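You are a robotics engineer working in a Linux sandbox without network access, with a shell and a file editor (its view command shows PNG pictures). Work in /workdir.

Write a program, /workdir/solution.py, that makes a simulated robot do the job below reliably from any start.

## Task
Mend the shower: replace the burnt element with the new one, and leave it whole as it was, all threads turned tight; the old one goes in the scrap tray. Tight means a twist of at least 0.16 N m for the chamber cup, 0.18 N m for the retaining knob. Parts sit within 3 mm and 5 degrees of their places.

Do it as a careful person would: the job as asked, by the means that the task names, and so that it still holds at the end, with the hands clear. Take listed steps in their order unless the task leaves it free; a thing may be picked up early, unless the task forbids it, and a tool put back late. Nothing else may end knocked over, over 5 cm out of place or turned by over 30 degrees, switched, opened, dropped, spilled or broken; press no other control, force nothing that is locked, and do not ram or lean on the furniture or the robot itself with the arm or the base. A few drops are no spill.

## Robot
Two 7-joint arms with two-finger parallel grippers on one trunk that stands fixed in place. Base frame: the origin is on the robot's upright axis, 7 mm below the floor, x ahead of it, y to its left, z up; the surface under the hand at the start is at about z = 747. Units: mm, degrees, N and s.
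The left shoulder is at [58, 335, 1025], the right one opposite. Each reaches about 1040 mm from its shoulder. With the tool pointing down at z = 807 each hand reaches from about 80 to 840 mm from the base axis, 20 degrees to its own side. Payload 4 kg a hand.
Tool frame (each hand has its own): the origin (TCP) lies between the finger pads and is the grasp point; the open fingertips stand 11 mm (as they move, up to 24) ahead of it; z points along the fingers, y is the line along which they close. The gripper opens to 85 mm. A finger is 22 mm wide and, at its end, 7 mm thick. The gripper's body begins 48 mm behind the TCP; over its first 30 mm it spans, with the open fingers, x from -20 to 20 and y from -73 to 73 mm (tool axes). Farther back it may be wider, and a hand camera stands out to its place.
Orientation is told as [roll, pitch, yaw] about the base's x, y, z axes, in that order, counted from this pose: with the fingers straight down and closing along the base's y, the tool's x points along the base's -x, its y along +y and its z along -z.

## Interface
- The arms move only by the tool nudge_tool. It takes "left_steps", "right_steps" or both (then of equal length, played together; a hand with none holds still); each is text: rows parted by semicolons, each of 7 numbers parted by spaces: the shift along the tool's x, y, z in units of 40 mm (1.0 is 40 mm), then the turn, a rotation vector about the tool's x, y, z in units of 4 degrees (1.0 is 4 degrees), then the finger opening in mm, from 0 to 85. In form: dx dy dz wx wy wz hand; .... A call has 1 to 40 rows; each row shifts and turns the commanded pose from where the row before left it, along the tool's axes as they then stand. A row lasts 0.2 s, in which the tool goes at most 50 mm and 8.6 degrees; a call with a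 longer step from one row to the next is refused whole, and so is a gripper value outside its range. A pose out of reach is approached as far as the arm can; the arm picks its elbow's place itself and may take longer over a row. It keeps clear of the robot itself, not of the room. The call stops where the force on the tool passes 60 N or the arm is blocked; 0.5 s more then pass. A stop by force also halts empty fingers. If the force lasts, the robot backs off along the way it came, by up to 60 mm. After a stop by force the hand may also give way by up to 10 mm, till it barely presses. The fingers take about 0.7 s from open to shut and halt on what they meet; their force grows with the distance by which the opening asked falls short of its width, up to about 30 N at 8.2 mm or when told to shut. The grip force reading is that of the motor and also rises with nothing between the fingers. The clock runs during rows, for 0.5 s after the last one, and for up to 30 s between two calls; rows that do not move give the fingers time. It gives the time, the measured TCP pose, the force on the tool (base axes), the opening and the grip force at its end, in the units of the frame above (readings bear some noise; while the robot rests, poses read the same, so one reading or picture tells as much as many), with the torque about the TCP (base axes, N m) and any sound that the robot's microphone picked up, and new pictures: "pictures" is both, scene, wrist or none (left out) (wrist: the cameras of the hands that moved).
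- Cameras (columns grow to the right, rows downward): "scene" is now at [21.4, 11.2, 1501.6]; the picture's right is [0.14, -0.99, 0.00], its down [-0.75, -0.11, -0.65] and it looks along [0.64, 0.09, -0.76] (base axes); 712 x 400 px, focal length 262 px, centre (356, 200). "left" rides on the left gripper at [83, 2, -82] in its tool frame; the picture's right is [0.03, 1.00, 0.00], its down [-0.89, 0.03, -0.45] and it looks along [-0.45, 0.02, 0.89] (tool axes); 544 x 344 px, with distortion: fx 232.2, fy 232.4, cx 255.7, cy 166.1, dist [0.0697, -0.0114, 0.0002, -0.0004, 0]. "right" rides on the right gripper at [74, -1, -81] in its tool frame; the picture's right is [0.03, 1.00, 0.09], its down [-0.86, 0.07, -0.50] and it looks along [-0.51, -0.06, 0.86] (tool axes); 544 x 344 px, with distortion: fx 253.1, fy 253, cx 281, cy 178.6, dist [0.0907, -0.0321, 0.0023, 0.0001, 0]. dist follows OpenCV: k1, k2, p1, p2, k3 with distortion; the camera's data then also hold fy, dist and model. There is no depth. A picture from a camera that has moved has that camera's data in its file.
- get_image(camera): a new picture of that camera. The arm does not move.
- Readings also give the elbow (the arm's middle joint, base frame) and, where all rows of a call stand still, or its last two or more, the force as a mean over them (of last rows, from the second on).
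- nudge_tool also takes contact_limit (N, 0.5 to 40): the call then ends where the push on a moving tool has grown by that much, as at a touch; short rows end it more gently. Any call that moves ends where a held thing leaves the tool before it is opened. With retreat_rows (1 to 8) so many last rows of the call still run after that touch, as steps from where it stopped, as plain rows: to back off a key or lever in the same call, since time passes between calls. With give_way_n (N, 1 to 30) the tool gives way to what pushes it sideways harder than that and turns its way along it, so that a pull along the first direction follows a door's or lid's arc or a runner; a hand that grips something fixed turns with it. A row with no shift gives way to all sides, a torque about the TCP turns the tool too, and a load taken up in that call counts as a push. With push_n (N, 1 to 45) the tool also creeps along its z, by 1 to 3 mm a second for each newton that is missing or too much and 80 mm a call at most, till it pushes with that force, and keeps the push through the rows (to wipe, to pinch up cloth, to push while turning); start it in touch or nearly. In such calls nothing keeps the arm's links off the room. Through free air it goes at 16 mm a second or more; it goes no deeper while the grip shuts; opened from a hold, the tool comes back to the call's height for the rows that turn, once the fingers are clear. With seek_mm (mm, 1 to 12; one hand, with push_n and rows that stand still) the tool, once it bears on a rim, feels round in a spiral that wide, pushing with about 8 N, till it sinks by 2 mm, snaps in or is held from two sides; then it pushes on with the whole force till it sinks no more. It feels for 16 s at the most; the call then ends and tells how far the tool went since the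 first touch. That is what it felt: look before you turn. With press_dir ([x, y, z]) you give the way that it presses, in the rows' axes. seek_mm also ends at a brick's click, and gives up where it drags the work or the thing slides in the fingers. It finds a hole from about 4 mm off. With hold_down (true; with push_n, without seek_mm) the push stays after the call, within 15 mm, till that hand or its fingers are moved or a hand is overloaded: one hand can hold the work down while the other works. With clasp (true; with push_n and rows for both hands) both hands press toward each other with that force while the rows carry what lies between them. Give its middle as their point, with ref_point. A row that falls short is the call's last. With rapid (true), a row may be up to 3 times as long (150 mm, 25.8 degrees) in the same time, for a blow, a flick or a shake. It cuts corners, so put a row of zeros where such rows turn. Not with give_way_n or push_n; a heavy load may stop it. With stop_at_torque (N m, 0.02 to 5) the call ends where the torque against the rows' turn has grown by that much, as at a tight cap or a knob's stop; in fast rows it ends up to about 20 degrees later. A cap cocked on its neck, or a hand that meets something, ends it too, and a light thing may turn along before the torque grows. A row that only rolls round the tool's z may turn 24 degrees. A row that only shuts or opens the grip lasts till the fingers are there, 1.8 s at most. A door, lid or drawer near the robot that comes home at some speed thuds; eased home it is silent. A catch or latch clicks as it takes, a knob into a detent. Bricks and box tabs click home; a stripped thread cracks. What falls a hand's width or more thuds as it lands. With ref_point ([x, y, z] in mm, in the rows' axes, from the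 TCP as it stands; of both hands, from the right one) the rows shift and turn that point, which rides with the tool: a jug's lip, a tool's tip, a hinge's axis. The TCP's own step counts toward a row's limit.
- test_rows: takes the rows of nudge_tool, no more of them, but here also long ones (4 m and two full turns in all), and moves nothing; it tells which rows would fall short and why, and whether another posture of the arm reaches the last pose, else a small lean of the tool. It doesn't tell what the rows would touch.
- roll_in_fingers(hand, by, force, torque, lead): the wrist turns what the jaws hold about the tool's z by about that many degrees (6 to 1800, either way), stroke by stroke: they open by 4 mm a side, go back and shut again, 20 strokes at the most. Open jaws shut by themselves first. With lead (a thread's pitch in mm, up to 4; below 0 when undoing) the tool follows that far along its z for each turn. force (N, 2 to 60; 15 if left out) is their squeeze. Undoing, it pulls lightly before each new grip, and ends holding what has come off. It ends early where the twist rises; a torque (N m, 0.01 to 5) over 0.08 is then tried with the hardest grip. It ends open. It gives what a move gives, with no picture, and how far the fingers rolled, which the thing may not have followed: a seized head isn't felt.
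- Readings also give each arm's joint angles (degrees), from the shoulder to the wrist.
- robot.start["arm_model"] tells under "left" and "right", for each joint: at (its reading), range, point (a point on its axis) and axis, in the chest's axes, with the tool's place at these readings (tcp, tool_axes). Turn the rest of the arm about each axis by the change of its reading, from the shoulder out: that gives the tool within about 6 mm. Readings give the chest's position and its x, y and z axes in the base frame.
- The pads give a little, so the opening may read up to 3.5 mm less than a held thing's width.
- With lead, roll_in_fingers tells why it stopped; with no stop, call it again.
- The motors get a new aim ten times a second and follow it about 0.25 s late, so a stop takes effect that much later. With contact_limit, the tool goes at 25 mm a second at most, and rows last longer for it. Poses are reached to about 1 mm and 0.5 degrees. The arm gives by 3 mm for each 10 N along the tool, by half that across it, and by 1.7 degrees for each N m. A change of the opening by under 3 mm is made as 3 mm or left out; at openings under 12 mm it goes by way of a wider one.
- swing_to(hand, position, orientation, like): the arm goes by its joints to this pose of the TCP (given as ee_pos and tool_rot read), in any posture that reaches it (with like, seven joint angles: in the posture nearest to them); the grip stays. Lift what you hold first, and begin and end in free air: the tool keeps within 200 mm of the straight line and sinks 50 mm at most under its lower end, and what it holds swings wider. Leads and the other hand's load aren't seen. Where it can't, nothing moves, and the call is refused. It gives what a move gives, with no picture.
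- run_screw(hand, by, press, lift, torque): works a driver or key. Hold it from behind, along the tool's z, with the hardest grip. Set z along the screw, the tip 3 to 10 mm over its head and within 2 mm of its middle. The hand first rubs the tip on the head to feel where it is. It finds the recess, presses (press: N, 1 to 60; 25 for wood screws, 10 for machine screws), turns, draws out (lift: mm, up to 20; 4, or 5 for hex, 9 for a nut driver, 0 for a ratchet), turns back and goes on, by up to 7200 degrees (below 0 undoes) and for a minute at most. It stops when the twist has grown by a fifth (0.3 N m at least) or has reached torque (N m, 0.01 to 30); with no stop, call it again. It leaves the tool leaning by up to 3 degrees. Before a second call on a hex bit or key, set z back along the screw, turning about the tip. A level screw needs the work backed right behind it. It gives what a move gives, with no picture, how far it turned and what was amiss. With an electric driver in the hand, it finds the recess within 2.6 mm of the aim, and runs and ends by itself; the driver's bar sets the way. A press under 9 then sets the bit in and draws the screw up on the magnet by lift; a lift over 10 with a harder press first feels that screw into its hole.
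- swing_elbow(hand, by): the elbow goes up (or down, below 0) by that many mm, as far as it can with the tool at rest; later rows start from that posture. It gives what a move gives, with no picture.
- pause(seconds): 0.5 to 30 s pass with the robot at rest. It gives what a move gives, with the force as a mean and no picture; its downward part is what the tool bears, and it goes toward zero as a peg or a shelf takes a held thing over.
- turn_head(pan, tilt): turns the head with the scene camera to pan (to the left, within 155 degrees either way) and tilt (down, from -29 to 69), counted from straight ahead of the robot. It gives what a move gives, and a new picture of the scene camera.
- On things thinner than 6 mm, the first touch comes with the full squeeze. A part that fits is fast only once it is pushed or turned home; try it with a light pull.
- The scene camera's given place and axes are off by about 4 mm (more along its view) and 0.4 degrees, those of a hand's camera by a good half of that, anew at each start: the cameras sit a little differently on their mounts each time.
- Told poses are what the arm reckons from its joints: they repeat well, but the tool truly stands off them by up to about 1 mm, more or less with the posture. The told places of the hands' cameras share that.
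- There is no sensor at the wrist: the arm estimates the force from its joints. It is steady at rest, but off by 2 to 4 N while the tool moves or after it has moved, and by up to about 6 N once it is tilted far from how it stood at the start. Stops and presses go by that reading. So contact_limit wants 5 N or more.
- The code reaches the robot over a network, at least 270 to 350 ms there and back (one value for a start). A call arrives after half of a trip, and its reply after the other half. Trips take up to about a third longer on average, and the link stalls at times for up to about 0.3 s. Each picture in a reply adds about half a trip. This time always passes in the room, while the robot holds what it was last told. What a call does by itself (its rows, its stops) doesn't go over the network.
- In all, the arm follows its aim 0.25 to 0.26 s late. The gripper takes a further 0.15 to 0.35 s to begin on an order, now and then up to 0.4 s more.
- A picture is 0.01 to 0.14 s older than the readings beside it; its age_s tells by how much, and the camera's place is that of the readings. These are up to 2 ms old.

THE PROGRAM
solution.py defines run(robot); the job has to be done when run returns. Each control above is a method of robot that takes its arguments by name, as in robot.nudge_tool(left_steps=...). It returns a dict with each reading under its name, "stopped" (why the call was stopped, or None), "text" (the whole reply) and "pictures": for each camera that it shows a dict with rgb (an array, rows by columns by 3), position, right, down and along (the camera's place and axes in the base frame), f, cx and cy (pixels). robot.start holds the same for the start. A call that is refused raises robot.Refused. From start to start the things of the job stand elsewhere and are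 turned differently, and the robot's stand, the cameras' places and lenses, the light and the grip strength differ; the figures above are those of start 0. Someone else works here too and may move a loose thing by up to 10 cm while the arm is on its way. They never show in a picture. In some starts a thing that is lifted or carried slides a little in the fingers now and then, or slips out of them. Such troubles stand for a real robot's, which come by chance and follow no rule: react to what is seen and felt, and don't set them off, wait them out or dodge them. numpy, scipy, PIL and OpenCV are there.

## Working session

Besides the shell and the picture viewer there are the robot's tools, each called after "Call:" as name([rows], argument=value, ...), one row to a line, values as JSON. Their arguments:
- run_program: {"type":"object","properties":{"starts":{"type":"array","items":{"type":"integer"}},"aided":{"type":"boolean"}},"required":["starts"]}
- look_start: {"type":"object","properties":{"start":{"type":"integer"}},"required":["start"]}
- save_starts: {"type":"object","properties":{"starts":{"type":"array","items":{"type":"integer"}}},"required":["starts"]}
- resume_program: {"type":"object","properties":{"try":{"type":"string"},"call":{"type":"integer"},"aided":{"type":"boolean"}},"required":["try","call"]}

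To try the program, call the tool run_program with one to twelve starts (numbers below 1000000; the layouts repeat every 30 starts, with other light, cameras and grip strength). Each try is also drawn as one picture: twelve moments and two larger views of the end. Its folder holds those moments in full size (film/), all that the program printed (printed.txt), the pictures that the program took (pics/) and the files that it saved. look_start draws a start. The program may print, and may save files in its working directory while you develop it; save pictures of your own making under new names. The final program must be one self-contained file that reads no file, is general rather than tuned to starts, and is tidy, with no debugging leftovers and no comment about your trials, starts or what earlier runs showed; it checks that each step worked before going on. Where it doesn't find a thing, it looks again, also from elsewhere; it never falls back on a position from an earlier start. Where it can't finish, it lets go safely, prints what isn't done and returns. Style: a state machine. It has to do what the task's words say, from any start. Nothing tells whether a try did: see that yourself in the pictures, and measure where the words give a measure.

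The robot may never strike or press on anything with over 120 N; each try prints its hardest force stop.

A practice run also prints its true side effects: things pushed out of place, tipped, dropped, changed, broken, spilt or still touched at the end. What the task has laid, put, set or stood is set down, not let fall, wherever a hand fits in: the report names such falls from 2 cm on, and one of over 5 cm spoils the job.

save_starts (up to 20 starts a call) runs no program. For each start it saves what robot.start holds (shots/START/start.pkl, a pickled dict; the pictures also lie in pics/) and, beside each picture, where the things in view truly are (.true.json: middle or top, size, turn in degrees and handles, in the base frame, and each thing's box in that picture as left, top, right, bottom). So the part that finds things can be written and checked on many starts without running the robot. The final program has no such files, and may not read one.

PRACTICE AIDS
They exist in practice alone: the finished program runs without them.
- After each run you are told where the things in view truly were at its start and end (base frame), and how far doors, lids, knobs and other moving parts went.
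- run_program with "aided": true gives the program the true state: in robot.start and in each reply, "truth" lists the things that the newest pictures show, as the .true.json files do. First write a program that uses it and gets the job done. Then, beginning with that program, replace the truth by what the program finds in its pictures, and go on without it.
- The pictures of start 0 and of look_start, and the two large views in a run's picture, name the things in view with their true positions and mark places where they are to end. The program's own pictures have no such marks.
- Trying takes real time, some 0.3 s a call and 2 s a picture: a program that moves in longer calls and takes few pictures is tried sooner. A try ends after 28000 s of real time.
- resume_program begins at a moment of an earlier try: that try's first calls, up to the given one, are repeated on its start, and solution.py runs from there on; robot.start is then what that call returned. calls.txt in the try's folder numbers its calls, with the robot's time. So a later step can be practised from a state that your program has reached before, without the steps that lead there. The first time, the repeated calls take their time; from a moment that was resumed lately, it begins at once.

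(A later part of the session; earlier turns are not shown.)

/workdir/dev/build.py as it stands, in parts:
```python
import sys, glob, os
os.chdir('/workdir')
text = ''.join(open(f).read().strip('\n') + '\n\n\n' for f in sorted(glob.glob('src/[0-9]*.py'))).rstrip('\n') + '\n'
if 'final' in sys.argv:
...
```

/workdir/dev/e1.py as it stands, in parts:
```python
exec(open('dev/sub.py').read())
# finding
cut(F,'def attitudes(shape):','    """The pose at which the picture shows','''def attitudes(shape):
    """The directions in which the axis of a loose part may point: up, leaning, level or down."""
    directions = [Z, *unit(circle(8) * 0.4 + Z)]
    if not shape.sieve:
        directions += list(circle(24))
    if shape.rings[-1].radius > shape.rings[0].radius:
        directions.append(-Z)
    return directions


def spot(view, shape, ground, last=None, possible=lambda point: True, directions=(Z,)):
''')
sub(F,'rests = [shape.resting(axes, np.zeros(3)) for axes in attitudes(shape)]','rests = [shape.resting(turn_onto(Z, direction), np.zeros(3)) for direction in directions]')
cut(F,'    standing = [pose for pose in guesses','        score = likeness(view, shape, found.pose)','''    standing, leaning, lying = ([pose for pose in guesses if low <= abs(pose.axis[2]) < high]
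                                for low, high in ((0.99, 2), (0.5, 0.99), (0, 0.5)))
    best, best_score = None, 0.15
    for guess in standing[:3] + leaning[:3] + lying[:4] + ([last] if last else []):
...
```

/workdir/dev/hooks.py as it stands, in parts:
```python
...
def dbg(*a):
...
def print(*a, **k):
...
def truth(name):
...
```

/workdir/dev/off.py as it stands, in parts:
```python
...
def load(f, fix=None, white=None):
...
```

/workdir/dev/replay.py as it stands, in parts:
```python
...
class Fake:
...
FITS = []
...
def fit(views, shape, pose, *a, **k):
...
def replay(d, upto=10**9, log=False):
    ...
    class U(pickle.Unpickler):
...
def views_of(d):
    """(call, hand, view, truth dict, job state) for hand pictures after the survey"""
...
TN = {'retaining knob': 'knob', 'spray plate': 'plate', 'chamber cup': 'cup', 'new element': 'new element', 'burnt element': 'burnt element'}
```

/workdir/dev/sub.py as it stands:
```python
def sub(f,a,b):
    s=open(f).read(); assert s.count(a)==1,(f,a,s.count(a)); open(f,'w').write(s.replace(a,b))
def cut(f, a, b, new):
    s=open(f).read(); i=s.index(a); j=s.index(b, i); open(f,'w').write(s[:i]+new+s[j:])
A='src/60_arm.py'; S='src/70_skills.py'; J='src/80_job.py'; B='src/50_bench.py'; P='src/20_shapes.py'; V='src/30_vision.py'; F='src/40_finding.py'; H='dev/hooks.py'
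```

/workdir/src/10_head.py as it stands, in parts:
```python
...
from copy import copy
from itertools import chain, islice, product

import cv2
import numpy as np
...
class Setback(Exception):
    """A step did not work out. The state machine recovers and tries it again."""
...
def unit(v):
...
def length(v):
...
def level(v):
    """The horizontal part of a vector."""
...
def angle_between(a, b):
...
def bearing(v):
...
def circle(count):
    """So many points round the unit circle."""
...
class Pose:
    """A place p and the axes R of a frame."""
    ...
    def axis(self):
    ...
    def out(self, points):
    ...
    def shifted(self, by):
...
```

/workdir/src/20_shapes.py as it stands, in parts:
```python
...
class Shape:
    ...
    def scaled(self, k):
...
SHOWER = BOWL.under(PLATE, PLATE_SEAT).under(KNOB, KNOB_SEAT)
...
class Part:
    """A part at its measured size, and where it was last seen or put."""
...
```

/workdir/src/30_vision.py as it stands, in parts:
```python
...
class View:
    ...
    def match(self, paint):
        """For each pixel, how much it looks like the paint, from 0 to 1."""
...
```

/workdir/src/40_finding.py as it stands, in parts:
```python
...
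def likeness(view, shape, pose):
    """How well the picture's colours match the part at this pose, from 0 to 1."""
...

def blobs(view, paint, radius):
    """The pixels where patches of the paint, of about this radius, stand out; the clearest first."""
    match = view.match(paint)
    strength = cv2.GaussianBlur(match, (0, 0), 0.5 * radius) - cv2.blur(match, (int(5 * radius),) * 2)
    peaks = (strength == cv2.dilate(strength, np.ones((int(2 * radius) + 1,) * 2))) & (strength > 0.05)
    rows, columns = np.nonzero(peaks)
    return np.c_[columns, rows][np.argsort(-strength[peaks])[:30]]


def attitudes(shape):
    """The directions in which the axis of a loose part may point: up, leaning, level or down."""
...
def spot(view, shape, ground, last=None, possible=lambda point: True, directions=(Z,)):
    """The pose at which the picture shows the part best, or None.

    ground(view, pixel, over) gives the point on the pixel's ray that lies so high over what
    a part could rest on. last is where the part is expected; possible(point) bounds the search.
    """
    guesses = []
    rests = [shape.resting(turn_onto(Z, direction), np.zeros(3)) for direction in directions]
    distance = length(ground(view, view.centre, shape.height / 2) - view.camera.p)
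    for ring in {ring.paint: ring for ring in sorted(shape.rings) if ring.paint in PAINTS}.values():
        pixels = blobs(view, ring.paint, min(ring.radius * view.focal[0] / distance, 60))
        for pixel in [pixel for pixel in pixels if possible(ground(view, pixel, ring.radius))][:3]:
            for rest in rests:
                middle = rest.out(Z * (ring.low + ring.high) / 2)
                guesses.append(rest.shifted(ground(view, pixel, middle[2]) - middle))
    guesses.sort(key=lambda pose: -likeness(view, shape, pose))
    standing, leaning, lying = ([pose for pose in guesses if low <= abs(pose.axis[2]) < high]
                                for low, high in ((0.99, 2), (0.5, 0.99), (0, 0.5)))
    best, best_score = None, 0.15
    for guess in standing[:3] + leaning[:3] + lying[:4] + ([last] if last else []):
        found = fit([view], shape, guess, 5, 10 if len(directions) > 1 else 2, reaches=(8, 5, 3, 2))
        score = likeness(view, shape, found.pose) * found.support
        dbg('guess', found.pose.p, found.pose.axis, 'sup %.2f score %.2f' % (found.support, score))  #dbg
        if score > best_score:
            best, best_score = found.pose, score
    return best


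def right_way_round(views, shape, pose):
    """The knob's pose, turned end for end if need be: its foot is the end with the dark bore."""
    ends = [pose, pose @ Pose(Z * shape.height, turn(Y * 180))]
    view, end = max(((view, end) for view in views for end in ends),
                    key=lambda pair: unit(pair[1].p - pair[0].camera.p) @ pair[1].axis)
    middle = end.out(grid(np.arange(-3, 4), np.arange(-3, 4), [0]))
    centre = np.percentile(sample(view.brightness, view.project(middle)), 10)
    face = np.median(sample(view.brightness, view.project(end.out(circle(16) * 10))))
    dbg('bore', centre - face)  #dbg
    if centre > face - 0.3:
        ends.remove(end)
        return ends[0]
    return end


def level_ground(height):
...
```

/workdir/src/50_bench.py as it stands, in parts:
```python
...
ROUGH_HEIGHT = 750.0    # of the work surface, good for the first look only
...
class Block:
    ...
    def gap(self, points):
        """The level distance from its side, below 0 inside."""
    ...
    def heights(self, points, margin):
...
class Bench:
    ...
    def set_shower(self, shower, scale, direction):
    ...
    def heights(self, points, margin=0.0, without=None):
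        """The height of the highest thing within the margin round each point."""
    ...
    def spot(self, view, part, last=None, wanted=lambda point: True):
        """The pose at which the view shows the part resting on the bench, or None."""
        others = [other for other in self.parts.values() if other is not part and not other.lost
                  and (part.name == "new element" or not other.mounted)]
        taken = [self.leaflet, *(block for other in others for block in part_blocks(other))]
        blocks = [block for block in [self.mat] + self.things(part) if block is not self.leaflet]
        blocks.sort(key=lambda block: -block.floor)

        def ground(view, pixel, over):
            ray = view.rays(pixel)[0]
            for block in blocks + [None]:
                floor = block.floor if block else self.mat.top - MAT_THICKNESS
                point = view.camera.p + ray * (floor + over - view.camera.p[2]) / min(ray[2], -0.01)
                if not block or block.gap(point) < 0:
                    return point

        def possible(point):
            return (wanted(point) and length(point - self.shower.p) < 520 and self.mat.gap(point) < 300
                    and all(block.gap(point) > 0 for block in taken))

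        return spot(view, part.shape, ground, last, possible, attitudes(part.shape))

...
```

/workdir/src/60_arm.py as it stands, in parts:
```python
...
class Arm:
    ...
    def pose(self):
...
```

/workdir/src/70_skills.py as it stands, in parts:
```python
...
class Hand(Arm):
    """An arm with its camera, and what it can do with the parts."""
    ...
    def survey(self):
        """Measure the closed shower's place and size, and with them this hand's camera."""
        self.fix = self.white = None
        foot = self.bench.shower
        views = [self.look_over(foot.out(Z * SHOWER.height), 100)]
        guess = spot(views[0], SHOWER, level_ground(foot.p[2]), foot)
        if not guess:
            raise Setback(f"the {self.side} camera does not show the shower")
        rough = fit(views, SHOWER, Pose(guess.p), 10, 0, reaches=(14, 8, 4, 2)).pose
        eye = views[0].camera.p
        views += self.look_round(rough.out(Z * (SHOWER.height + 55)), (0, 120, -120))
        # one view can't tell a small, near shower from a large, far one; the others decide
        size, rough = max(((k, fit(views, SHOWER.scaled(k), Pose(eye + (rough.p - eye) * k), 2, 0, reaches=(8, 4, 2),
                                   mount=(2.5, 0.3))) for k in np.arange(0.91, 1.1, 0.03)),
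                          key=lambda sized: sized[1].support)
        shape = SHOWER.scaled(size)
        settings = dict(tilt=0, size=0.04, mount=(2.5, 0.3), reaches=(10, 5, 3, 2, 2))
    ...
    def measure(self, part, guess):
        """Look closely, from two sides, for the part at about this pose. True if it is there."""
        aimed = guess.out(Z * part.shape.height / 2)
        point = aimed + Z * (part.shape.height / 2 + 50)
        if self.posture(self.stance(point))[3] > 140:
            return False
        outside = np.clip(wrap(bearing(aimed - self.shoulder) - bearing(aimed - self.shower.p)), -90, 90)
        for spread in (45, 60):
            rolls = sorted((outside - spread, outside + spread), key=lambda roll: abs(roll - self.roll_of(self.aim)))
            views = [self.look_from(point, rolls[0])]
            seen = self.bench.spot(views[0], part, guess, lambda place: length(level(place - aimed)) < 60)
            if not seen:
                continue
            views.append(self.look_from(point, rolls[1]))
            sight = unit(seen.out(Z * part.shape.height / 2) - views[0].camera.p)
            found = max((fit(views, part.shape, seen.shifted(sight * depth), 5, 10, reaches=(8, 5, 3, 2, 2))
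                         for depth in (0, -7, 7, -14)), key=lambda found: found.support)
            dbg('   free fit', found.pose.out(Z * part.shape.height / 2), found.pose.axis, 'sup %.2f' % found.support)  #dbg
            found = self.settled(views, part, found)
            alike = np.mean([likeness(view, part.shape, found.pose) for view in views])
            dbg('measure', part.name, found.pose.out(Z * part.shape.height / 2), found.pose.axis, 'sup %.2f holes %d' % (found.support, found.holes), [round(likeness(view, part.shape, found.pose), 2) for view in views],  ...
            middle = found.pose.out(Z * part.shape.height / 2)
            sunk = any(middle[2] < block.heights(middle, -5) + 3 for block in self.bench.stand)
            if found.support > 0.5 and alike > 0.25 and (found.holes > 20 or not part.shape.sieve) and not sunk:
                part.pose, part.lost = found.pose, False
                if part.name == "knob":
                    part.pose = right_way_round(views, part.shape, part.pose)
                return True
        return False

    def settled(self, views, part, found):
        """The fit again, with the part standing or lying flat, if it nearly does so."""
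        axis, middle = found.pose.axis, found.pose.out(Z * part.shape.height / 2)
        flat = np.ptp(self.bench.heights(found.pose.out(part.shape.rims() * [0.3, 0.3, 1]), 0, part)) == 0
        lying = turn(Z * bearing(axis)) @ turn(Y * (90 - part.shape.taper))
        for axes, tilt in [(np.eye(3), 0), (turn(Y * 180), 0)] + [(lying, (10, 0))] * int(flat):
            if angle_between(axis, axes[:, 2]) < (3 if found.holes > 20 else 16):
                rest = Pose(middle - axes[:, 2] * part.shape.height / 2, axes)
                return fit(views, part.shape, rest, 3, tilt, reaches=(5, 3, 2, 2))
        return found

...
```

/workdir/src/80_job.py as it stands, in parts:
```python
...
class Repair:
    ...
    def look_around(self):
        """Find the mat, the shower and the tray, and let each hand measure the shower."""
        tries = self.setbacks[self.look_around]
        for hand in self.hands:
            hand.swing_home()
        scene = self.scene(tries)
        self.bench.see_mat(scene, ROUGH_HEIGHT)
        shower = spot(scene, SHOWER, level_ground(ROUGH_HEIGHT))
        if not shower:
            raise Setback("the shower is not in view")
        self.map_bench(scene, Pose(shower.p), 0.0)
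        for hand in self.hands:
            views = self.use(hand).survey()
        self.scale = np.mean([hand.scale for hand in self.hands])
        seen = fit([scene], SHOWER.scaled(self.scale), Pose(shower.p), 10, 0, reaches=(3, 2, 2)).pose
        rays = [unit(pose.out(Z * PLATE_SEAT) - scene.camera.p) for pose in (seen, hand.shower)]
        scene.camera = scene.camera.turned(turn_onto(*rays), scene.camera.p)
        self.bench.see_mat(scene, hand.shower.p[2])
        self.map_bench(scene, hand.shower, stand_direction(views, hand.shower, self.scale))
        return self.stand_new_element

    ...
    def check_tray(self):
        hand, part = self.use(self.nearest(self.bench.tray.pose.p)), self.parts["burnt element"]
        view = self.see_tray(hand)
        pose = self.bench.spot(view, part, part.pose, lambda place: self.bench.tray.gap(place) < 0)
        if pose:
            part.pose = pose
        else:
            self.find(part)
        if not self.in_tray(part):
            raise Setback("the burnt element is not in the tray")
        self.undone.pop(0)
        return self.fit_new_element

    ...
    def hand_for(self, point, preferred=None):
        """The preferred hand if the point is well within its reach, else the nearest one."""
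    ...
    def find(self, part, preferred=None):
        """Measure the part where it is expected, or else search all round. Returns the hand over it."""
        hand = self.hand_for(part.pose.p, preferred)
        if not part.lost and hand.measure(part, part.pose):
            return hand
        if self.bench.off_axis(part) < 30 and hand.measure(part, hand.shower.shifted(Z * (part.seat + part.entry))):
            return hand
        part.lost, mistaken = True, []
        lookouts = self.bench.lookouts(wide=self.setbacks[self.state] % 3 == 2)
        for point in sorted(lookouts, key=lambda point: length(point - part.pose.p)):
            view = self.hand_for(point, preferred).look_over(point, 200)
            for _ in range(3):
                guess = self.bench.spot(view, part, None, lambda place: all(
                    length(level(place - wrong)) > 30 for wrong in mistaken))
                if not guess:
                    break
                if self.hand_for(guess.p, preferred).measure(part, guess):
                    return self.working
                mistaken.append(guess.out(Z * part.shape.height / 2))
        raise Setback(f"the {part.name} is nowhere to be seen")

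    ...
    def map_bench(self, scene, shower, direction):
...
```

```bash
cd /workdir && cat src/30_vision.py
```

```text
# ---------------------------------------------------------------- seeing

# Each paint's redness, blueness and brightness (logarithms, against white) and their spreads.
PAINTS = {
    "white": ((0.0, 0.0, -0.05), (0.07, 0.08, 0.3)),
    "blue": ((-0.4, 0.72, -0.2), (0.22, 0.24, 0.5)),
    "grey": ((0.0, 0.03, -0.5), (0.07, 0.08, 0.35)),
    "cream": ((0.04, -0.14, -0.1), (0.07, 0.08, 0.4)),
    "coil": ((0.02, -0.05, -0.6), (0.08, 0.11, 0.4)),
    "brass": ((0.18, -0.8, -0.7), (0.18, 0.3, 0.6)),
    "char": ((0.16, -0.17, -1.2), (0.12, 0.11, 0.35)),
}


def fingertip(opening):
    """How far the fingertips stand ahead of the TCP at this opening."""
    return float(np.interp(opening, [0, 20, 40, 60, 85], [24, 23.8, 22, 18.3, 11]))


def sample(image, pixels):
    """The image's values at the given pixels, interpolated."""
    if not len(pixels):
        return np.zeros(pixels.shape[:-1] + image.shape[2:])
    where = np.clip(pixels, -1e4, 1e4).astype(np.float32).reshape(len(pixels), -1, 2)
    found = cv2.remap(image, where, None, cv2.INTER_LINEAR, borderMode=cv2.BORDER_REPLICATE)
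    return found.reshape(pixels.shape[:-1] + image.shape[2:])


class View:
    """A picture with its camera. fix is the measured error of the camera's mount."""

    def __init__(self, picture, fix=None, tool=None, opening=85.0, white=None):
        self.rgb = cv2.GaussianBlur(picture["rgb"].astype(np.float32), (0, 0), 0.7)
        self.balance(self.brightest() if white is None else white)
        axes = np.array([picture["right"], picture["down"], picture["along"]], float).T
        self.told = Pose(picture["position"], Rotation.from_matrix(axes).as_matrix())
        self.camera = self.told @ fix if fix else self.told
        self.focal = np.array([picture["f"], picture.get("fy", picture["f"])], float)
        self.centre = np.array([picture["cx"], picture["cy"]], float)
        self.dist = np.array(picture.get("dist", np.zeros(5)), float)
        self.size = np.array(self.rgb.shape[1::-1])
        self.tool, self.opening = tool, opening

    def brightest(self, mask=...):
        colours = self.rgb[mask].reshape(-1, 3)
        paleness = colours.min(1)
        return 0.95 * colours[paleness >= np.percentile(paleness, 95)].mean(0)

    def balance(self, white):
        red, green, blue = np.moveaxis(np.log(self.rgb / np.float32(white) + 0.02), -1, 0)
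        self.redness, self.blueness = red - green, blue - (red + green) / 2
        self.brightness = np.maximum(np.maximum(red, green), blue)
        self.matches = {}

    def match(self, paint):
        """For each pixel, how much it looks like the paint, from 0 to 1."""
        if paint not in self.matches:
            tones = self.redness, self.blueness, self.brightness
            misses = [(tone - mean) / spread for tone, mean, spread in zip(tones, *PAINTS[paint])]
            self.matches[paint] = np.exp(-0.5 * sum(miss ** 2 for miss in misses))
            if paint in ("white", "cream"):
                overexposed = (self.rgb.max(2) > 250) & (self.rgb.min(2) > 190)
                self.matches[paint][overexposed] = 0.8
        return self.matches[paint]

    def project(self, points, camera=None):
        local = (camera or self.camera).into(points)
        x, y = np.moveaxis(local[..., :2] / np.maximum(local[..., 2:], 1.0), -1, 0)
        k1, k2, p1, p2, k3 = self.dist
        r2 = np.minimum(x * x + y * y, 3.0)
        gain = 1 + r2 * (k1 + r2 * (k2 + r2 * k3))
        bent = np.stack([x * gain + 2 * p1 * x * y + p2 * (r2 + 2 * x * x),
                         y * gain + 2 * p2 * x * y + p1 * (r2 + 2 * y * y)], -1)
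        return bent * self.focal + self.centre

    def rays(self, pixels):
        flat = ((np.asarray(pixels, float) - self.centre) / self.focal).reshape(-1, 1, 2)
        flat = cv2.undistortPoints(flat, np.eye(3), self.dist).reshape(-1, 2)
        return unit(np.c_[flat, np.ones(len(flat))]) @ self.camera.R.T

    def on_plane(self, pixels, point, normal=Z):
        rays = self.rays(pixels)
        along = ((point - self.camera.p) @ normal) / (rays @ normal)
        return self.camera.p + rays * along[:, None]

    def sees(self, points):
        """Which points lie in the picture and not behind the hand's own fingers."""
        pixels = self.project(points)
        seen = np.all((pixels > 3) & (pixels < self.size - 4), -1)
        if self.tool is not None:
            eye = self.tool.into(self.camera.p)
            rays = self.tool.into(points) - eye
            tip, gap = fingertip(self.opening), self.opening / 2
            for side in (13.0, 0.0, -13.0):
                share = (side - eye[0]) / np.minimum(rays[..., 0], -1e-6)
                y = np.abs(eye[1] + share * rays[..., 1])
                back = tip + 2 - eye[2] - share * rays[..., 2]
                finger = (back > 0) & (y > gap - 2) & (y < gap + 16 + 1.5 * np.maximum(back - 25, 0))
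                seen &= ~((share < 1.05) & (finger | (back > 66)))
        return seen


Outline = namedtuple("Outline", "points pixels normals")


def outline(view, shape, pose, spacing=3.0):
    """Where the part's paints meet each other or the background, as the view shows them."""
    eye = pose.into(view.camera.p)
    step = spacing * length(eye - Z * shape.height / 2) / view.focal[0]
    points, tangents = [], []
    for ring in shape.rings:
        spokes = circle(max(8, int(2 * np.pi * ring.radius / step)))
        for z in (ring.low, ring.high):
            points.append(spokes * ring.radius + Z * z)
            tangents.append(np.cross(Z, spokes))
        if length(eye[:2]) > ring.radius:
            count = max(1, int((ring.high - ring.low) / step))
            heights = ring.low + (np.arange(count) + 0.5) * (ring.high - ring.low) / count
            for side in (-1, 1):
                flank = bearing(eye) + side * np.degrees(np.arccos(ring.radius / length(eye[:2])))
                points.append(heading(flank) * ring.radius + heights[:, None] * Z)
                tangents.append(np.tile(Z, (count, 1)))
    points, tangents = np.vstack(points), np.vstack(tangents)
    pixels = view.project(pose.out(points))
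    normals = unit(view.project(pose.out(points + 0.1 * tangents)) - pixels)[:, ::-1] * [1, -1]
    paints = np.array([ring.paint for ring in shape.rings] + ["none"])
    one, other = (paints[shape.cast(eye, view.rays(pixels + side * normals) @ pose.R)[0]]
                  for side in (-0.4, 0.4))
    in_front = shape.cast(eye, unit(points - eye))[1] > np.linalg.norm(points - eye, axis=1) - 1.0
    keep = (one != other) & (one != "bowl") & (other != "bowl") & in_front & view.sees(pose.out(points))
    return Outline(points[keep], pixels[keep], normals[keep])


def edge_marks(view, shape, pose, reach):
    """The outline, moved onto the picture's strongest edges within reach (pixels)."""
    line = outline(view, shape, pose)
    if not len(line.points):
        return line
    offsets = np.arange(-reach - 1, reach + 1.01, 0.5)
    profile = np.sqrt(sample(view.rgb, line.pixels[:, None] + offsets[:, None] * line.normals[:, None]))
    slope = np.linalg.norm(profile[:, 2:] - profile[:, :-2], axis=2)
    peak = (slope[:, 1:-1] >= slope[:, :-2]) & (slope[:, 1:-1] > slope[:, 2:])
    merit = peak * slope[:, 1:-1] * np.exp(-0.5 * (offsets[2:-2] / reach) ** 2)
    rows, best = np.arange(len(merit)), merit.argmax(1)
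    before, top, after = (slope[rows, best + k] for k in range(3))
    shift = offsets[2:-2][best] + 0.25 * (after - before) / np.maximum(2 * top - before - after, 1e-6)
    keep = merit[rows, best] > 0.25
    return Outline(line.points[keep], (line.pixels + shift[:, None] * line.normals)[keep],
                   line.normals[keep])


def dark_dots(view):
    """Pixels of small dark spots on a bright ground."""
    grey = view.rgb.mean(2)
    ground = cv2.morphologyEx(grey, cv2.MORPH_CLOSE, cv2.getStructuringElement(cv2.MORPH_ELLIPSE, (9, 9)))
    depth = (ground - grey) / np.maximum(ground, 1)
    count, labels, stats, _ = cv2.connectedComponentsWithStats((depth > 0.1).astype(np.uint8))
    rows, columns = np.indices(grey.shape)
    mass, x, y = (np.bincount(labels.ravel(), ((depth - 0.1) * k).ravel(), count)
                  for k in (1, columns, rows))
    keep = (stats[:, 2:4].max(1) <= 10) & (mass > 0.1)
    return np.c_[x[keep], y[keep]] / mass[keep, None]


def hole_marks(view, shape, pose):
    """The spray holes in the picture, each matched to the nearest circle of holes."""
    dots = dark_dots(view)
    if not len(dots):
        return Outline(np.zeros((0, 3)), dots, dots)
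    spots = level(pose.into(view.on_plane(dots, pose.out(Z * shape.sieve), pose.axis)))
    misses = np.abs(np.linalg.norm(spots, axis=1)[:, None] - SIEVE_RADII * shape.scale)
    points = unit(spots) * SIEVE_RADII[misses.argmin(1), None] * shape.scale + Z * shape.sieve
    along = view.project(pose.out(points + np.cross(Z, unit(spots)))) - view.project(pose.out(points))
    keep = (misses.min(1) < 3.0) & view.sees(pose.out(points))
    return Outline(points[keep], dots[keep], (unit(along)[:, ::-1] * [1, -1])[keep])


Fit = namedtuple("Fit", "pose scale fix support holes")


def fit(views, shape, pose, shift, tilt, size=0.0, mount=(0.0, 0.0), reaches=(6, 4, 2, 2)):
    """Move the shape from the given pose until it matches the pictures.

    shift (along the pose's axes), tilt, size and mount (the camera's place and turn) tell how
    far each may plausibly be off. support is the share of the outline that ends on an edge.
    """
    slack = np.r_[np.ones(3) * shift, np.ones(2) * tilt, size, np.repeat(mount, 3)]
    free = slack > 0

    def unpack(values):
        x = np.zeros(len(slack))
        x[free] = values * slack[free]
        middle = pose.out(Z * shape.height / 2)
        moved = pose.turned(turn(pose.R @ [x[3], x[4], 0]), middle).shifted(pose.R @ x[:3])
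        return moved.shifted(-moved.axis * shape.height * x[5]), 1 + x[5], Pose(x[6:9], turn(x[9:]))

    def misses(values):
        moved, scale, fix = unpack(values)
        return [((view.project(moved.out(line.points * scale), camera @ fix) - line.pixels)
                 * line.normals).sum(1) for view, camera, line, _ in marks]

    def cost(values):
        miss = np.concatenate([m / noise for m, (*_, noise) in zip(misses(values), marks)])
        return np.r_[np.sign(miss) * np.sqrt(np.log1p(miss ** 2)), values]

    cameras = [view.camera for view in views]
    values = np.zeros(free.sum())
    for reach in reaches:
        moved, scale, fix = unpack(values)
        sized, marks = shape.scaled(scale), []
        for view, camera in zip(views, cameras):
            view.camera = camera @ fix
            lines = [(edge_marks(view, sized, moved, reach), max(0.7, reach / 3))]
            if shape.sieve and reach <= 2:
                lines.append((hole_marks(view, sized, moved), 0.25))
            marks += [(view, camera, line._replace(points=line.points / scale), noise)
                      for line, noise in lines]
        values = least_squares(cost, values, diff_step=None, max_nfev=12).x
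    moved, scale, fix = unpack(values)
    final = [(np.abs(m), noise < 0.5) for m, (*_, noise) in zip(misses(values), marks)]
    expected = sum(len(outline(view, shape.scaled(scale), moved).points) for view in views)
    for view, camera in zip(views, cameras):
        view.camera = camera
    return Fit(moved, scale, fix,
               sum((m < 1.0).sum() for m, is_hole in final if not is_hole) / max(expected, 20),
               sum((m < 0.6).sum() for m, is_hole in final if is_hole) / len(views))
```

```bash
cd /workdir && cat dev/tm.py; echo -----; cat dev/replay.py; echo ----; cat dev/ts.py; grep -h "measure" runs/032_*/log.txt | awk '{print}' | grep -v "element" | cut -c1-190; nproc
```

```text
# offline test of Hand.measure on recorded view pairs
exec(open('/workdir/dev/replay.py').read())
import re
RN={v:k for k,v in TN.items()}
def cases(pattern, names):
    for d in sorted(glob.glob(pattern)):
        want={}
        for l in open(d+'/log.txt'):
            m=re.match(r'\[(\d+) \d+\] measure ([a-z ]+) \[',l)
            if m and m[2] in names: want[int(m[1])]=m[2]
        if not want: continue
        prev=None; seen=Counter()
        for n,h,v,T,job in views_of(d):
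            if n in want and RN[want[n]] in T:
                t=T[RN[want[n]]]; key=(want[n],tuple(np.round(np.array(t['centre'])/8)))
                seen[key]+=1
                if seen[key]==1: yield d,n,want[n],h,[prev,v],t,job
            prev=v
class Out(Exception): pass
def trial(name,h,views,t,job):
    part=job['parts'].get(name) or Part(name,job['scale'],Pose(np.zeros(3)))
    it=iter(views)
    def look_from(*a):
        try: return next(it)
        except StopIteration: raise Out()
    h.look_from=look_from
    FITS.clear()
    guess=Pose(np.array(t['centre'])+[12,-15,-part.shape.height/2])
    try: ok=h.measure(part,guess)
    except Out: ok=False
    f=FITS[-1][-1]
    return ok, f, f.pose.out(Z*part.shape.height/2)-t['centre'], angle_between(f.pose.axis,Z), np.mean([likeness(v,part.shape,f.pose) for v in views])
if __name__=='__main__':
    for d,n,name,h,views,t,job in cases(sys.argv[1], sys.argv[2].split(',')):
        out=''
        for CREASED in eval(sys.argv[3]):
            t0=time.time(); ok,f,err,tilt,al=trial(name,h,views,t,job)
            out+=' | %d sup %.2f like %.2f err %s tilt %.0f/%d'%(ok,f.support,al,err.round(1),tilt,t['tilt'])
        print(d[5:],n,name,out,'%.1fs'%(time.time()-t0))
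-----
# exec this, then: job = replay('runs/xxx', upto=N)  -> runs current src against recorded replies until call N is done
exec(open('/workdir/dev/off.py').read())
def records(d):
    f = open(d + '/rec.pkl', 'rb'); out = []
    while True:
        try: out.append(pickle.load(f))
        except EOFError: break
    fs = iter(sorted((f for f in glob.glob(d + '/pics/*.png') if '/000_' not in f), key=lambda f: int(os.path.basename(f).split('_')[0])))
    for i, (n, k, r) in enumerate(out):
        for c, p in r['pictures'].items(): p['rgb'] = next(fs) if i else d + '/pics/000_%s.png' % c
    return out
def decoded(r):
    r = dict(r); r['pictures'] = {c: {**p, 'rgb': cv2.imread(p['rgb'])[..., ::-1]} for c, p in r['pictures'].items()}; return r
class Stop(BaseException): pass
class Fake:
    replay = True
    class Refused(Exception): pass
    def __init__(s, d, upto):
        s.rec = records(d); s.start = decoded(s.rec[0][2]); s.i = 0; s.upto = min(upto, len(s.rec) - 1)
    def __getattr__(s, name):
        def call(**kw):
            s.i += 1
            if s.i > s.upto or s.rec[s.i][0] != name: raise Stop('stop at %d' % s.i)
            return decoded(s.rec[s.i][2])
        return call
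FITS = []
_fit = fit
def fit(views, shape, pose, *a, **k):
    r = _fit(views, shape, pose, *a, **k); FITS.append((_S['n'], list(views), shape, pose, r)); return r
def replay(d, upto=10**9, log=False):
    _S['n'] = 0; FITS.clear()
    _S['log'] = open('/tmp/replay.log', 'w')
    job = Repair(DevRobot(Fake(d, upto)))
    try: job.run()
    except Stop as e: print(e)
    return job
def show_fits(lo, hi, cols=5, size=360):
    ims = []
    for n, views, shape, pose, r in FITS:
        if lo <= n <= hi:
            for v in views:
                im = np.ascontiguousarray(draw(v, shape.scaled(r.scale), r.pose))
                im = cv2.resize(im, None, fx=size / max(im.shape[:2]), fy=size / max(im.shape[:2]), interpolation=cv2.INTER_AREA)
                cv2.putText(im, '%d sup %.2f' % (n, r.support), (4, 14), 0, 0.5, (0, 255, 255), 1); ims.append(im)
    sheet(ims, cols)
def state(f):
    class U(pickle.Unpickler):
        def persistent_load(s, n): return None if n in ('robot', 'none') else globals()[n]
    return U(open(f, 'rb')).load()
def states(d): return sorted((int(f.split('_')[-1][:-4]), f) for f in glob.glob(d + '/state_*.pkl'))
def views_of(d):
    """(call, hand, view, truth dict, job state) for hand pictures after the survey"""
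    S = [(n, state(f)) for n, f in states(d)]; S = [(n, s[1]) for n, s in S if s[0] != 'look_around']
    r = {}
    for n, (name, k, new) in enumerate(records(d)):
        r = {**r, **new}
        if name != 'get_image' or not S or n <= S[0][0]: continue
        job = [s for m, s in S if m < n][-1]
        side = list(r['pictures'])[0]; h = [h for h in job['hands'] if h.side == side][0]
        v = View(decoded(r)['pictures'][side], h.fix, tool_of(r, side), r[side + '_gripper_width'], h.white)
        yield n, h, v, {t['name']: t for t in r.get('truth', [])}, job
TN = {'retaining knob': 'knob', 'spray plate': 'plate', 'chamber cup': 'cup', 'new element': 'new element', 'burnt element': 'burnt element'}
----
# offline: replay look_around on all recorded runs
exec(open('/workdir/dev/replay.py').read())
Arm.miss=0
for d in sorted(glob.glob(sys.argv[1])):
    t0=time.time(); job=replay(d,30)
    L=[l for l in open('/tmp/replay.log') if 'survey' in l or 'PRINT' in l]
    print(d[5:], '%.0fs'%(time.time()-t0), [' '.join(l.split('scale')[1].split()[:4]) + ' ' + l.split('sup')[1][:5]+' T'+l.split()[-1] if 'scale' in l else l for l in L], ['%.2f'%f[-1].support for f in FITS if len(f[1])==4][-9:])
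[207 544] measure cup [437.51 114.26 772.44] [-0.1  -0.5   0.86] sup 0.60 holes 0 [0.8, 0.61] T:[436.0, 112.0, 773.0] yaw 117.0 tilt 0 z [735.0, 811.0] size 48.0
[223 581] measure cup [594.3  126.13 783.85] [0. 0. 1.] sup 0.88 holes 0 [0.63, 0.73] T:[594.0, 126.0, 784.0] yaw 134.0 tilt 0 z [746.0, 822.0] size 48.0
[291 748] measure cup [594.25 126.17 783.43] [0. 0. 1.] sup 0.94 holes 0 [0.75, 0.71] T:[594.0, 126.0, 784.0] yaw 134.0 tilt 0 z [746.0, 822.0] size 48.0
[348 880] measure plate [ 713.89 -288.54  762.16] [0. 0. 1.] sup 0.93 holes 50 [0.78, 0.82] T:[716.0, -290.0, 765.0] yaw -111.0 tilt 0 z [746.0, 784.0] size 120.0
[372 936] measure knob [492.75  -2.08 737.72] [-0.15  0.51  0.85] sup 0.49 holes 0 [0.79, 0.35] T:[494.0, 9.0, 748.0] yaw 174.0 tilt 0 z [735.0, 762.0] size 31.0
[376 945] measure knob [496.96  11.06 747.42] [-0.49 -0.2   0.85] sup 0.61 holes 0 [0.74, 0.5] T:[494.0, 9.0, 748.0] yaw 174.0 tilt 0 z [735.0, 762.0] size 31.0
[391 980] measure knob [ 582.83 -174.43  759.21] [ 0.54 -0.22  0.81] sup 0.57 holes 0 [0.63, 0.51] T:[588.0, -177.0, 759.0] yaw 89.0 tilt 0 z [746.0, 773.0] size 31.0
[406 1010] measure knob [ 604.8  -193.12  756.48] [0. 0. 1.] sup 0.87 holes 0 [0.58, 0.58] T:[607.0, -194.0, 759.0] yaw 92.0 tilt 0 z [746.0, 773.0] size 31.0
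[142 391] measure plate [618.9  -33.82 851.27] [0. 0. 1.] sup 0.87 holes 52 [0.87, 0.87] T:[619.0, -33.0, 852.0] yaw -99.0 tilt 0 z [831.0, 872.0] size 127.0
[252 677]   . nudge l 21  p [583.3, 108.6, 898.7] r [4.9, 14.1, 56.2] F [0.2, 1.2, 0.7] Tz -0.08 w 0.0 28.8 j [16, 49, 0, 61, -12, 80, 111] stopped in row 15 (left hand): the held thing left
[372 962] measure cup [ 540.48 -294.22  791.09] [0. 0. 1.] sup 0.99 holes 0 [0.73, 0.7] T:[540.0, -293.0, 791.0] yaw 47.0 tilt 0 z [751.0, 832.0] size 51.0
[420 1101] measure cup [ 619.49 -253.78  790.67] [0. 0. 1.] sup 0.97 holes 0 [0.72, 0.7] T:[619.0, -253.0, 791.0] yaw -165.0 tilt 0 z [751.0, 832.0] size 51.0
[477 1226] measure plate [400.51 105.34 759.73] [0. 0. 1.] sup 0.88 holes 57 [0.87, 0.85] T:[400.0, 106.0, 760.0] yaw -62.0 tilt 0 z [739.0, 780.0] size 127.0
[501 1281] measure knob [ 521.32 -175.24  764.38] [0. 0. 1.] sup 0.90 holes 0 [0.62, 0.65] T:[521.0, -175.0, 765.0] yaw 58.0 tilt 0 z [751.0, 779.0] size 33.0
[224 553] measure cover [386.46 -36.26 774.54] [0. 0. 1.] sup 0.88 holes 57 [0.82, 0.8] T:[386.0, -37.0, 804.0] yaw 68.0 tilt 0 z [789.0, 818.0] size 33.0
[180 463] measure cover [453.99 -46.1  786.95] [0. 0. 1.] sup 0.89 holes 56 [0.79, 0.78] T:[454.0, -47.0, 816.0] yaw 81.0 tilt 0 z [802.0, 831.0] size 33.0
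[106 272] measure knob [650.68  45.29 891.87] [0. 0. 1.] sup 0.64 holes 0 [0.7, 0.69] T:[651.0, 45.0, 893.0] yaw 70.0 tilt 0 z [878.0, 907.0] size 33.0
[125 315] measure knob [650.59  45.15 891.67] [0. 0. 1.] sup 0.68 holes 0 [0.72, 0.69] T:[651.0, 45.0, 893.0] yaw 71.0 tilt 0 z [878.0, 907.0] size 33.0
[134 334]   . nudge l 16 {'contact_limit': 12.0} p [651.2, 44.6, 933.1] r [0.0, 0.0, 154.4] F [0.9, -1.6, -1.0] Tz -0.03 w 9.2 2.2 j [12, 63, -58, 38, 49, 93, -18] stopped in row 10 (left ha
[143 356] measure knob [650.71  45.09 891.89] [0. 0. 1.] sup 0.70 holes 0 [0.71, 0.69] T:[651.0, 45.0, 893.0] yaw 72.0 tilt 0 z [878.0, 907.0] size 33.0
[226 540] measure cover [431.44 -74.75 782.26] [0. 0. 1.] sup 0.89 holes 52 [0.76, 0.74] T:[432.0, -75.0, 812.0] yaw 57.0 tilt 0 z [797.0, 826.0] size 33.0
[138 364] measure knob [641.69 -37.91 880.29] [0. 0. 1.] sup 0.84 holes 0 [0.47, 0.55] T:[642.0, -38.0, 883.0] yaw -79.0 tilt 0 z [869.0, 896.0] size 31.0
[174 445] measure plate [642.09 -37.72 843.46] [0. 0. 1.] sup 0.85 holes 59 [0.73, 0.71] T:[642.0, -38.0, 844.0] yaw -78.0 tilt 0 z [824.0, 863.0] size 120.0
[228 586] measure cup [402.06 104.61 775.32] [ 0.17 -0.44  0.88] sup 0.51 holes 0 [0.8, 0.51] T:[402.0, 102.0, 775.0] yaw 118.0 tilt 0 z [737.0, 814.0] size 49.0
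[244 625] measure cup [614.14 119.91 786.47] [0. 0. 1.] sup 0.90 holes 0 [0.71, 0.65] T:[613.0, 119.0, 787.0] yaw 81.0 tilt 0 z [748.0, 825.0] size 49.0
[312 783] measure cup [609.25 119.48 784.15] [0.46 0.01 0.89] sup 0.47 holes 0 [0.78, 0.53] T:[613.0, 119.0, 787.0] yaw 81.0 tilt 0 z [748.0, 825.0] size 49.0
[316 792] measure cup [614.3  120.21 786.71] [0. 0. 1.] sup 0.91 holes 0 [0.75, 0.77] T:[613.0, 119.0, 787.0] yaw 81.0 tilt 0 z [748.0, 825.0] size 49.0
[375 930] measure plate [ 701.39 -297.85  767.66] [0. 0. 1.] sup 0.93 holes 57 [0.76, 0.77] T:[701.0, -298.0, 768.0] yaw -109.0 tilt 0 z [748.0, 787.0] size 120.0
[399 986] measure knob [481.85  22.06 749.15] [0. 0. 1.] sup 0.86 holes 0 [0.41, 0.46] T:[482.0, 22.0, 751.0] yaw -63.0 tilt 0 z [737.0, 764.0] size 31.0
[171 456] measure cup [598.4  -94.47 860.03] [0. 0. 1.] sup 0.49 holes 0 [0.46, 0.45] T:[598.0, -96.0, 851.0] yaw 86.0 tilt 0 z [812.0, 889.0] size 49.0
[175 465] measure cup [598.05 -95.79 857.65] [0. 0. 1.] sup 0.46 holes 0 [0.43, 0.45] T:[598.0, -96.0, 851.0] yaw 86.0 tilt 0 z [812.0, 889.0] size 49.0
[181 475] measure cup [597.08 -93.91 874.43] [0.53 0.05 0.84] sup 0.53 holes 0 [0.38, 0.39] T:[598.0, -96.0, 851.0] yaw 86.0 tilt 0 z [812.0, 889.0] size 49.0
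2
```

```bash
cd /workdir && cat > /tmp/e.py <<'EOF'
exec(open('dev/sub.py').read())
cut(F, 'def attitudes(shape):', 'def spot(', '''def attitudes(shape):
    """The directions in which the axis of a loose part may point."""
    directions = [Z, *unit(circle(8) * 0.4 + Z)]
    if not shape.sieve:
        directions += list(circle(24))
    elif shape.height > shape.radius:
        directions += list(unit(circle(12) * 1.15 - Z))     # toppled onto its rim and head
    if shape.rings[-1].radius > shape.rings[0].radius:
        directions.append(-Z)
    return directions


''')
sub(F, '"""The pose at which the picture shows the part best, or None.\n', '"""The poses at which the picture may show the part, the likeliest first.\n')
cut(F, '    best, best_score = None, 0.15', 'def right_way_round', '''
    def scored(guess):
        found = fit([view], shape, guess, 5, 10 if len(directions) > 1 else 2, reaches=(8, 5, 3, 2))
        return likeness(view, shape, found.pose) * found.support, found.pose

    groups = standing[:3], leaning[:3], lying[:4], [last] if last else []
    best = sorted((max(map(scored, group), key=itemgetter(0)) for group in groups if group), key=itemgetter(0))
    return [pose for score, pose in reversed(best) if score > max(0.15, 0.5 * best[-1][0])]


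''')
sub('src/10_head.py', 'from itertools import chain, islice, product\n', 'from itertools import chain, islice, product\nfrom operator import itemgetter\n')
sub(B, '"""The pose at which the view shows the part resting on the bench, or None."""', '"""The poses at which the view may show the part resting on the bench, the likeliest first."""')
sub(S, '''        guess = spot(views[0], SHOWER, level_ground(foot.p[2]), foot)
        if not guess:''', '''        guesses = spot(views[0], SHOWER, level_ground(foot.p[2]), foot)
        if not guesses:''')
sub(S, 'Pose(guess.p), 10, 0', 'Pose(guesses[0].p), 10, 0')
cut(S, '            sight = unit(seen.out(', '    def settled(', '''            found = self.best_fit(views, part, seen)
            if self.is_credible(views, part, found):
                part.pose, part.lost = found.pose, False
                if part.name == "knob":
                    part.pose = right_way_round(views, part.shape, part.pose)
                return True
        return False

    def best_fit(self, views, part, guesses):
        """One view leaves a part's distance and lean in doubt; both views decide among the guesses."""
        sight = unit(guesses[0].out(Z * part.shape.height / 2) - views[0].camera.p)
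        fits = [fit(views, part.shape, guess.shifted(sight * depth), 5, 10, reaches=(8, 5, 3, 2, 2))
                for guess, depth in product(guesses, (0, -7, 7, -14))]
        found = max(fits, key=lambda found: found.support * mean_likeness(views, part.shape, found.pose))
        dbg('   free fit', len(guesses), found.pose.out(Z * part.shape.height / 2), found.pose.axis, 'sup %.2f' % found.support)  #dbg
        return self.settled(views, part, found)

''')
sub(S, '''        return found

    # ---- picking and placing''', '''        return found

    def is_credible(self, views, part, found):
        middle, rise = found.pose.out(Z * part.shape.height / 2), found.pose.axis[2]
        on_seat = rise > 0.99 and length(level(middle - self.shower.p)) < 5     # there its foot has no outline
        sunk = any(middle[2] < block.heights(middle, -5) + 3 for block in self.bench.stand)
        holes_due = part.shape.sieve and not -0.85 < rise < -0.4
        dbg('measure', part.name, middle, found.pose.axis, 'sup %.2f holes %d' % (found.support, found.holes), [round(likeness(view, part.shape, found.pose), 2) for view in views], truth(part.name))  #dbg
        return (found.support > (0.4 if on_seat else 0.5) and mean_likeness(views, part.shape, found.pose) > 0.25
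                and (found.holes > 20 or not holes_due) and not sunk)

    # ---- picking and placing''')
sub(F, 'def blobs(', '''def mean_likeness(views, shape, pose):
    return np.mean([likeness(view, shape, pose) for view in views])


def blobs(''')
sub(J, '''        shower = spot(scene, SHOWER, level_ground(ROUGH_HEIGHT))
        if not shower:
            raise Setback("the shower is not in view")
        self.map_bench(scene, Pose(shower.p), 0.0)''', '''        guesses = spot(scene, SHOWER, level_ground(ROUGH_HEIGHT))
        if not guesses:
            raise Setback("the shower is not in view")
        rough = Pose(guesses[0].p)
        self.map_bench(scene, rough, 0.0)''')
sub(J, 'SHOWER.scaled(self.scale), Pose(shower.p), 10', 'SHOWER.scaled(self.scale), rough, 10')
sub(J, '''        pose = self.bench.spot(view, part, part.pose, lambda place: self.bench.tray.gap(place) < 0)
        if pose:
            part.pose = pose''', '''        poses = self.bench.spot(view, part, part.pose, lambda place: self.bench.tray.gap(place) < 0)
        if poses:
            part.pose = poses[0]''')
sub(J, '''                guess = self.bench.spot(view, part, None, lambda place: all(
                    length(level(place - wrong)) > 30 for wrong in mistaken))
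                if not guess:
                    break
                if self.hand_for(guess.p, preferred).measure(part, guess):
                    return self.working
                mistaken.append(guess.out(Z * part.shape.height / 2))''', '''                guesses = self.bench.spot(view, part, None, lambda place: all(
                    length(level(place - wrong)) > 30 for wrong in mistaken))
                if not guesses:
                    break
                if self.hand_for(guesses[0].p, preferred).measure(part, guesses[0]):
                    return self.working
                mistaken.append(guesses[0].out(Z * part.shape.height / 2))''')
sub('dev/replay.py', "    return U(open(f, 'rb')).load()", """    s = U(open(f, 'rb')).load(); b = s[1]['bench']
    if not hasattr(b, 'stand') and b.shower is not None: b.set_shower(b.shower, s[1]['scale'], bearing(b.body[0].pose.R[:, 0]))
    return s""")
EOF
python3 /tmp/e.py && python3 dev/build.py && cat > dev/tm.py <<'EOF'
# offline test of Hand.measure on recorded view pairs
exec(open('/workdir/dev/replay.py').read())
import re
RN={v:k for k,v in TN.items()}; RN['cover']='chamber cup'
def cases(pattern, names):
    for d in sorted(glob.glob(pattern)):
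        want={}
        for l in open(d+'/log.txt'):
            m=re.match(r'\[(\d+) \d+\] measure ([a-z ]+) \[',l)
            if m and m[2] in names: want[int(m[1])]=m[2]
        if not want: continue
        prev=None; seen=Counter()
        try:
          for n,h,v,T,job in views_of(d):
            if n in want and RN[want[n]] in T:
                t=T[RN[want[n]]]; key=(want[n],tuple(np.round(np.array(t['centre'])/8)))
                seen[key]+=1
                if seen[key]<=2: yield d,n,want[n],h,[prev,v],t,job
            prev=v
        except Exception as e: print(d, 'unreadable', repr(e)[:80])
class Out(Exception): pass
def trial(name,h,views,t,job,off):
    part=job['parts'].get(name) or Part(name,job['scale'],Pose(np.zeros(3)))
    it=iter(views)
    def look_from(*a):
        try: return next(it)
        except StopIteration: raise Out()
    h.look_from=look_from
    got=[]
    def cred(views, part, found): got.append(found); return Hand.is_credible(h, views, part, found)
    h.is_credible=cred
    guess=Pose(np.array(t['centre'])+[off[0],off[1],-part.shape.height/2])
    try: ok=h.measure(part,guess)
    except Out: ok=False
    FITS.clear()
    if not got: return False, None, np.ones(3)*99, 0, 0
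    f=got[-1]
    return ok, f, f.pose.out(Z*part.shape.height/2)-t['centre'], angle_between((part.pose if ok else f.pose).axis,Z), mean_likeness(views,part.shape,f.pose)
if __name__=='__main__':
    N=0; T=0; S={}
    for d,n,name,h,views,t,job in cases(sys.argv[1], sys.argv[2].split(',')):
        for off in ((12,-15),(1,-1))[:int(sys.argv[3])]:
            t0=time.time(); ok,f,err,tilt,al=trial(name,h,views,t,job,off); N+=1; T+=time.time()-t0
            if f: S.setdefault(name,[]).append(f.support)
            if not ok or abs(err).max()>4.5 or abs(tilt-t['tilt'])>8:
                print(d[5:],n,name,'%d sup %.2f like %.2f err %s tilt %.0f/%d'%(ok,f.support if f else 0,al,err.round(1),tilt,t['tilt']), flush=True)
    print(N,'cases %.1f s each'%(T/N), {k:(len(v),np.percentile(v,[0,10,50])) for k,v in S.items()})
EOF
(timeout 560 python3 dev/tm.py 'runs/032_*' 'cup,knob,plate,cover,new element,burnt element' 1 > /tmp/a.txt 2>&1 & timeout 560 python3 dev/tm.py 'runs/023_*' 'cup,knob,plate,cover,new element,burnt element' 1 > /tmp/b.txt 2>&1; wait); tail -30 /tmp/a.txt /tmp/b.txt 2>/dev/null || (tail -n 30 /tmp/a.txt; tail -n 30 /tmp/b.txt)
```

```text
1798 lines
032_start140 348 plate 0 sup 0.13 like 0.49 err [  7.6 -20.7  21.2] tilt 0/0
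032_start140 376 knob 1 sup 0.61 like 0.62 err [ 3.   2.1 -0.6] tilt 32/0
032_start141 142 plate 1 sup 0.47 like 0.83 err [ 0.2 -1.   4.6] tilt 5/0
032_start143 137 burnt element 1 sup 0.95 like 0.48 err [-0.5  1.2 -5.8] tilt 0/0
032_start149 171 cup 1 sup 0.46 like 0.45 err [-0.3  0.2 10.8] tilt 0/0
032_start149 175 cup 0 sup 0.32 like 0.42 err [12.1  0.4 19.8] tilt 90/0
71 cases 1.1 s each {'new element': (36, array([0.68, 0.74, 0.78])), 'cup': (10, array([0.32, 0.45, 0.88])), 'plate': (5, array([0.13, 0.26, 0.85])), 'knob': (9, array([0.61, 0.64, 0.82])), 'burnt element': (11, array([0.67, 0.68, 0.77]))}
023_start104 38 new element 1 sup 0.60 like 0.32 err [ -8.5   1.2 -13.5] tilt 27/86
023_start111 301 plate 0 sup 0.27 like 0.52 err [18.6  1.9 23.4] tilt 20/0
023_start111 326 knob 0 sup 0.00 like 0.00 err [99. 99. 99.] tilt 0/0
023_start115 316 knob 1 sup 0.54 like 0.60 err [ 1.5 -2.4 -2.2] tilt 21/0
023_start118 353 plate 0 sup 0.00 like 0.00 err [99. 99. 99.] tilt 0/0
023_start118 378 knob 1 sup 0.52 like 0.57 err [ 3.3 -3.1  0.4] tilt 28/0
76 cases 1.0 s each {'new element': (47, array([0.6 , 0.69, 0.79])), 'cup': (9, array([0.76, 0.79, 0.93])), 'plate': (9, array([0.27, 0.67, 0.91])), 'knob': (9, array([0.52, 0.54, 0.85]))}
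```

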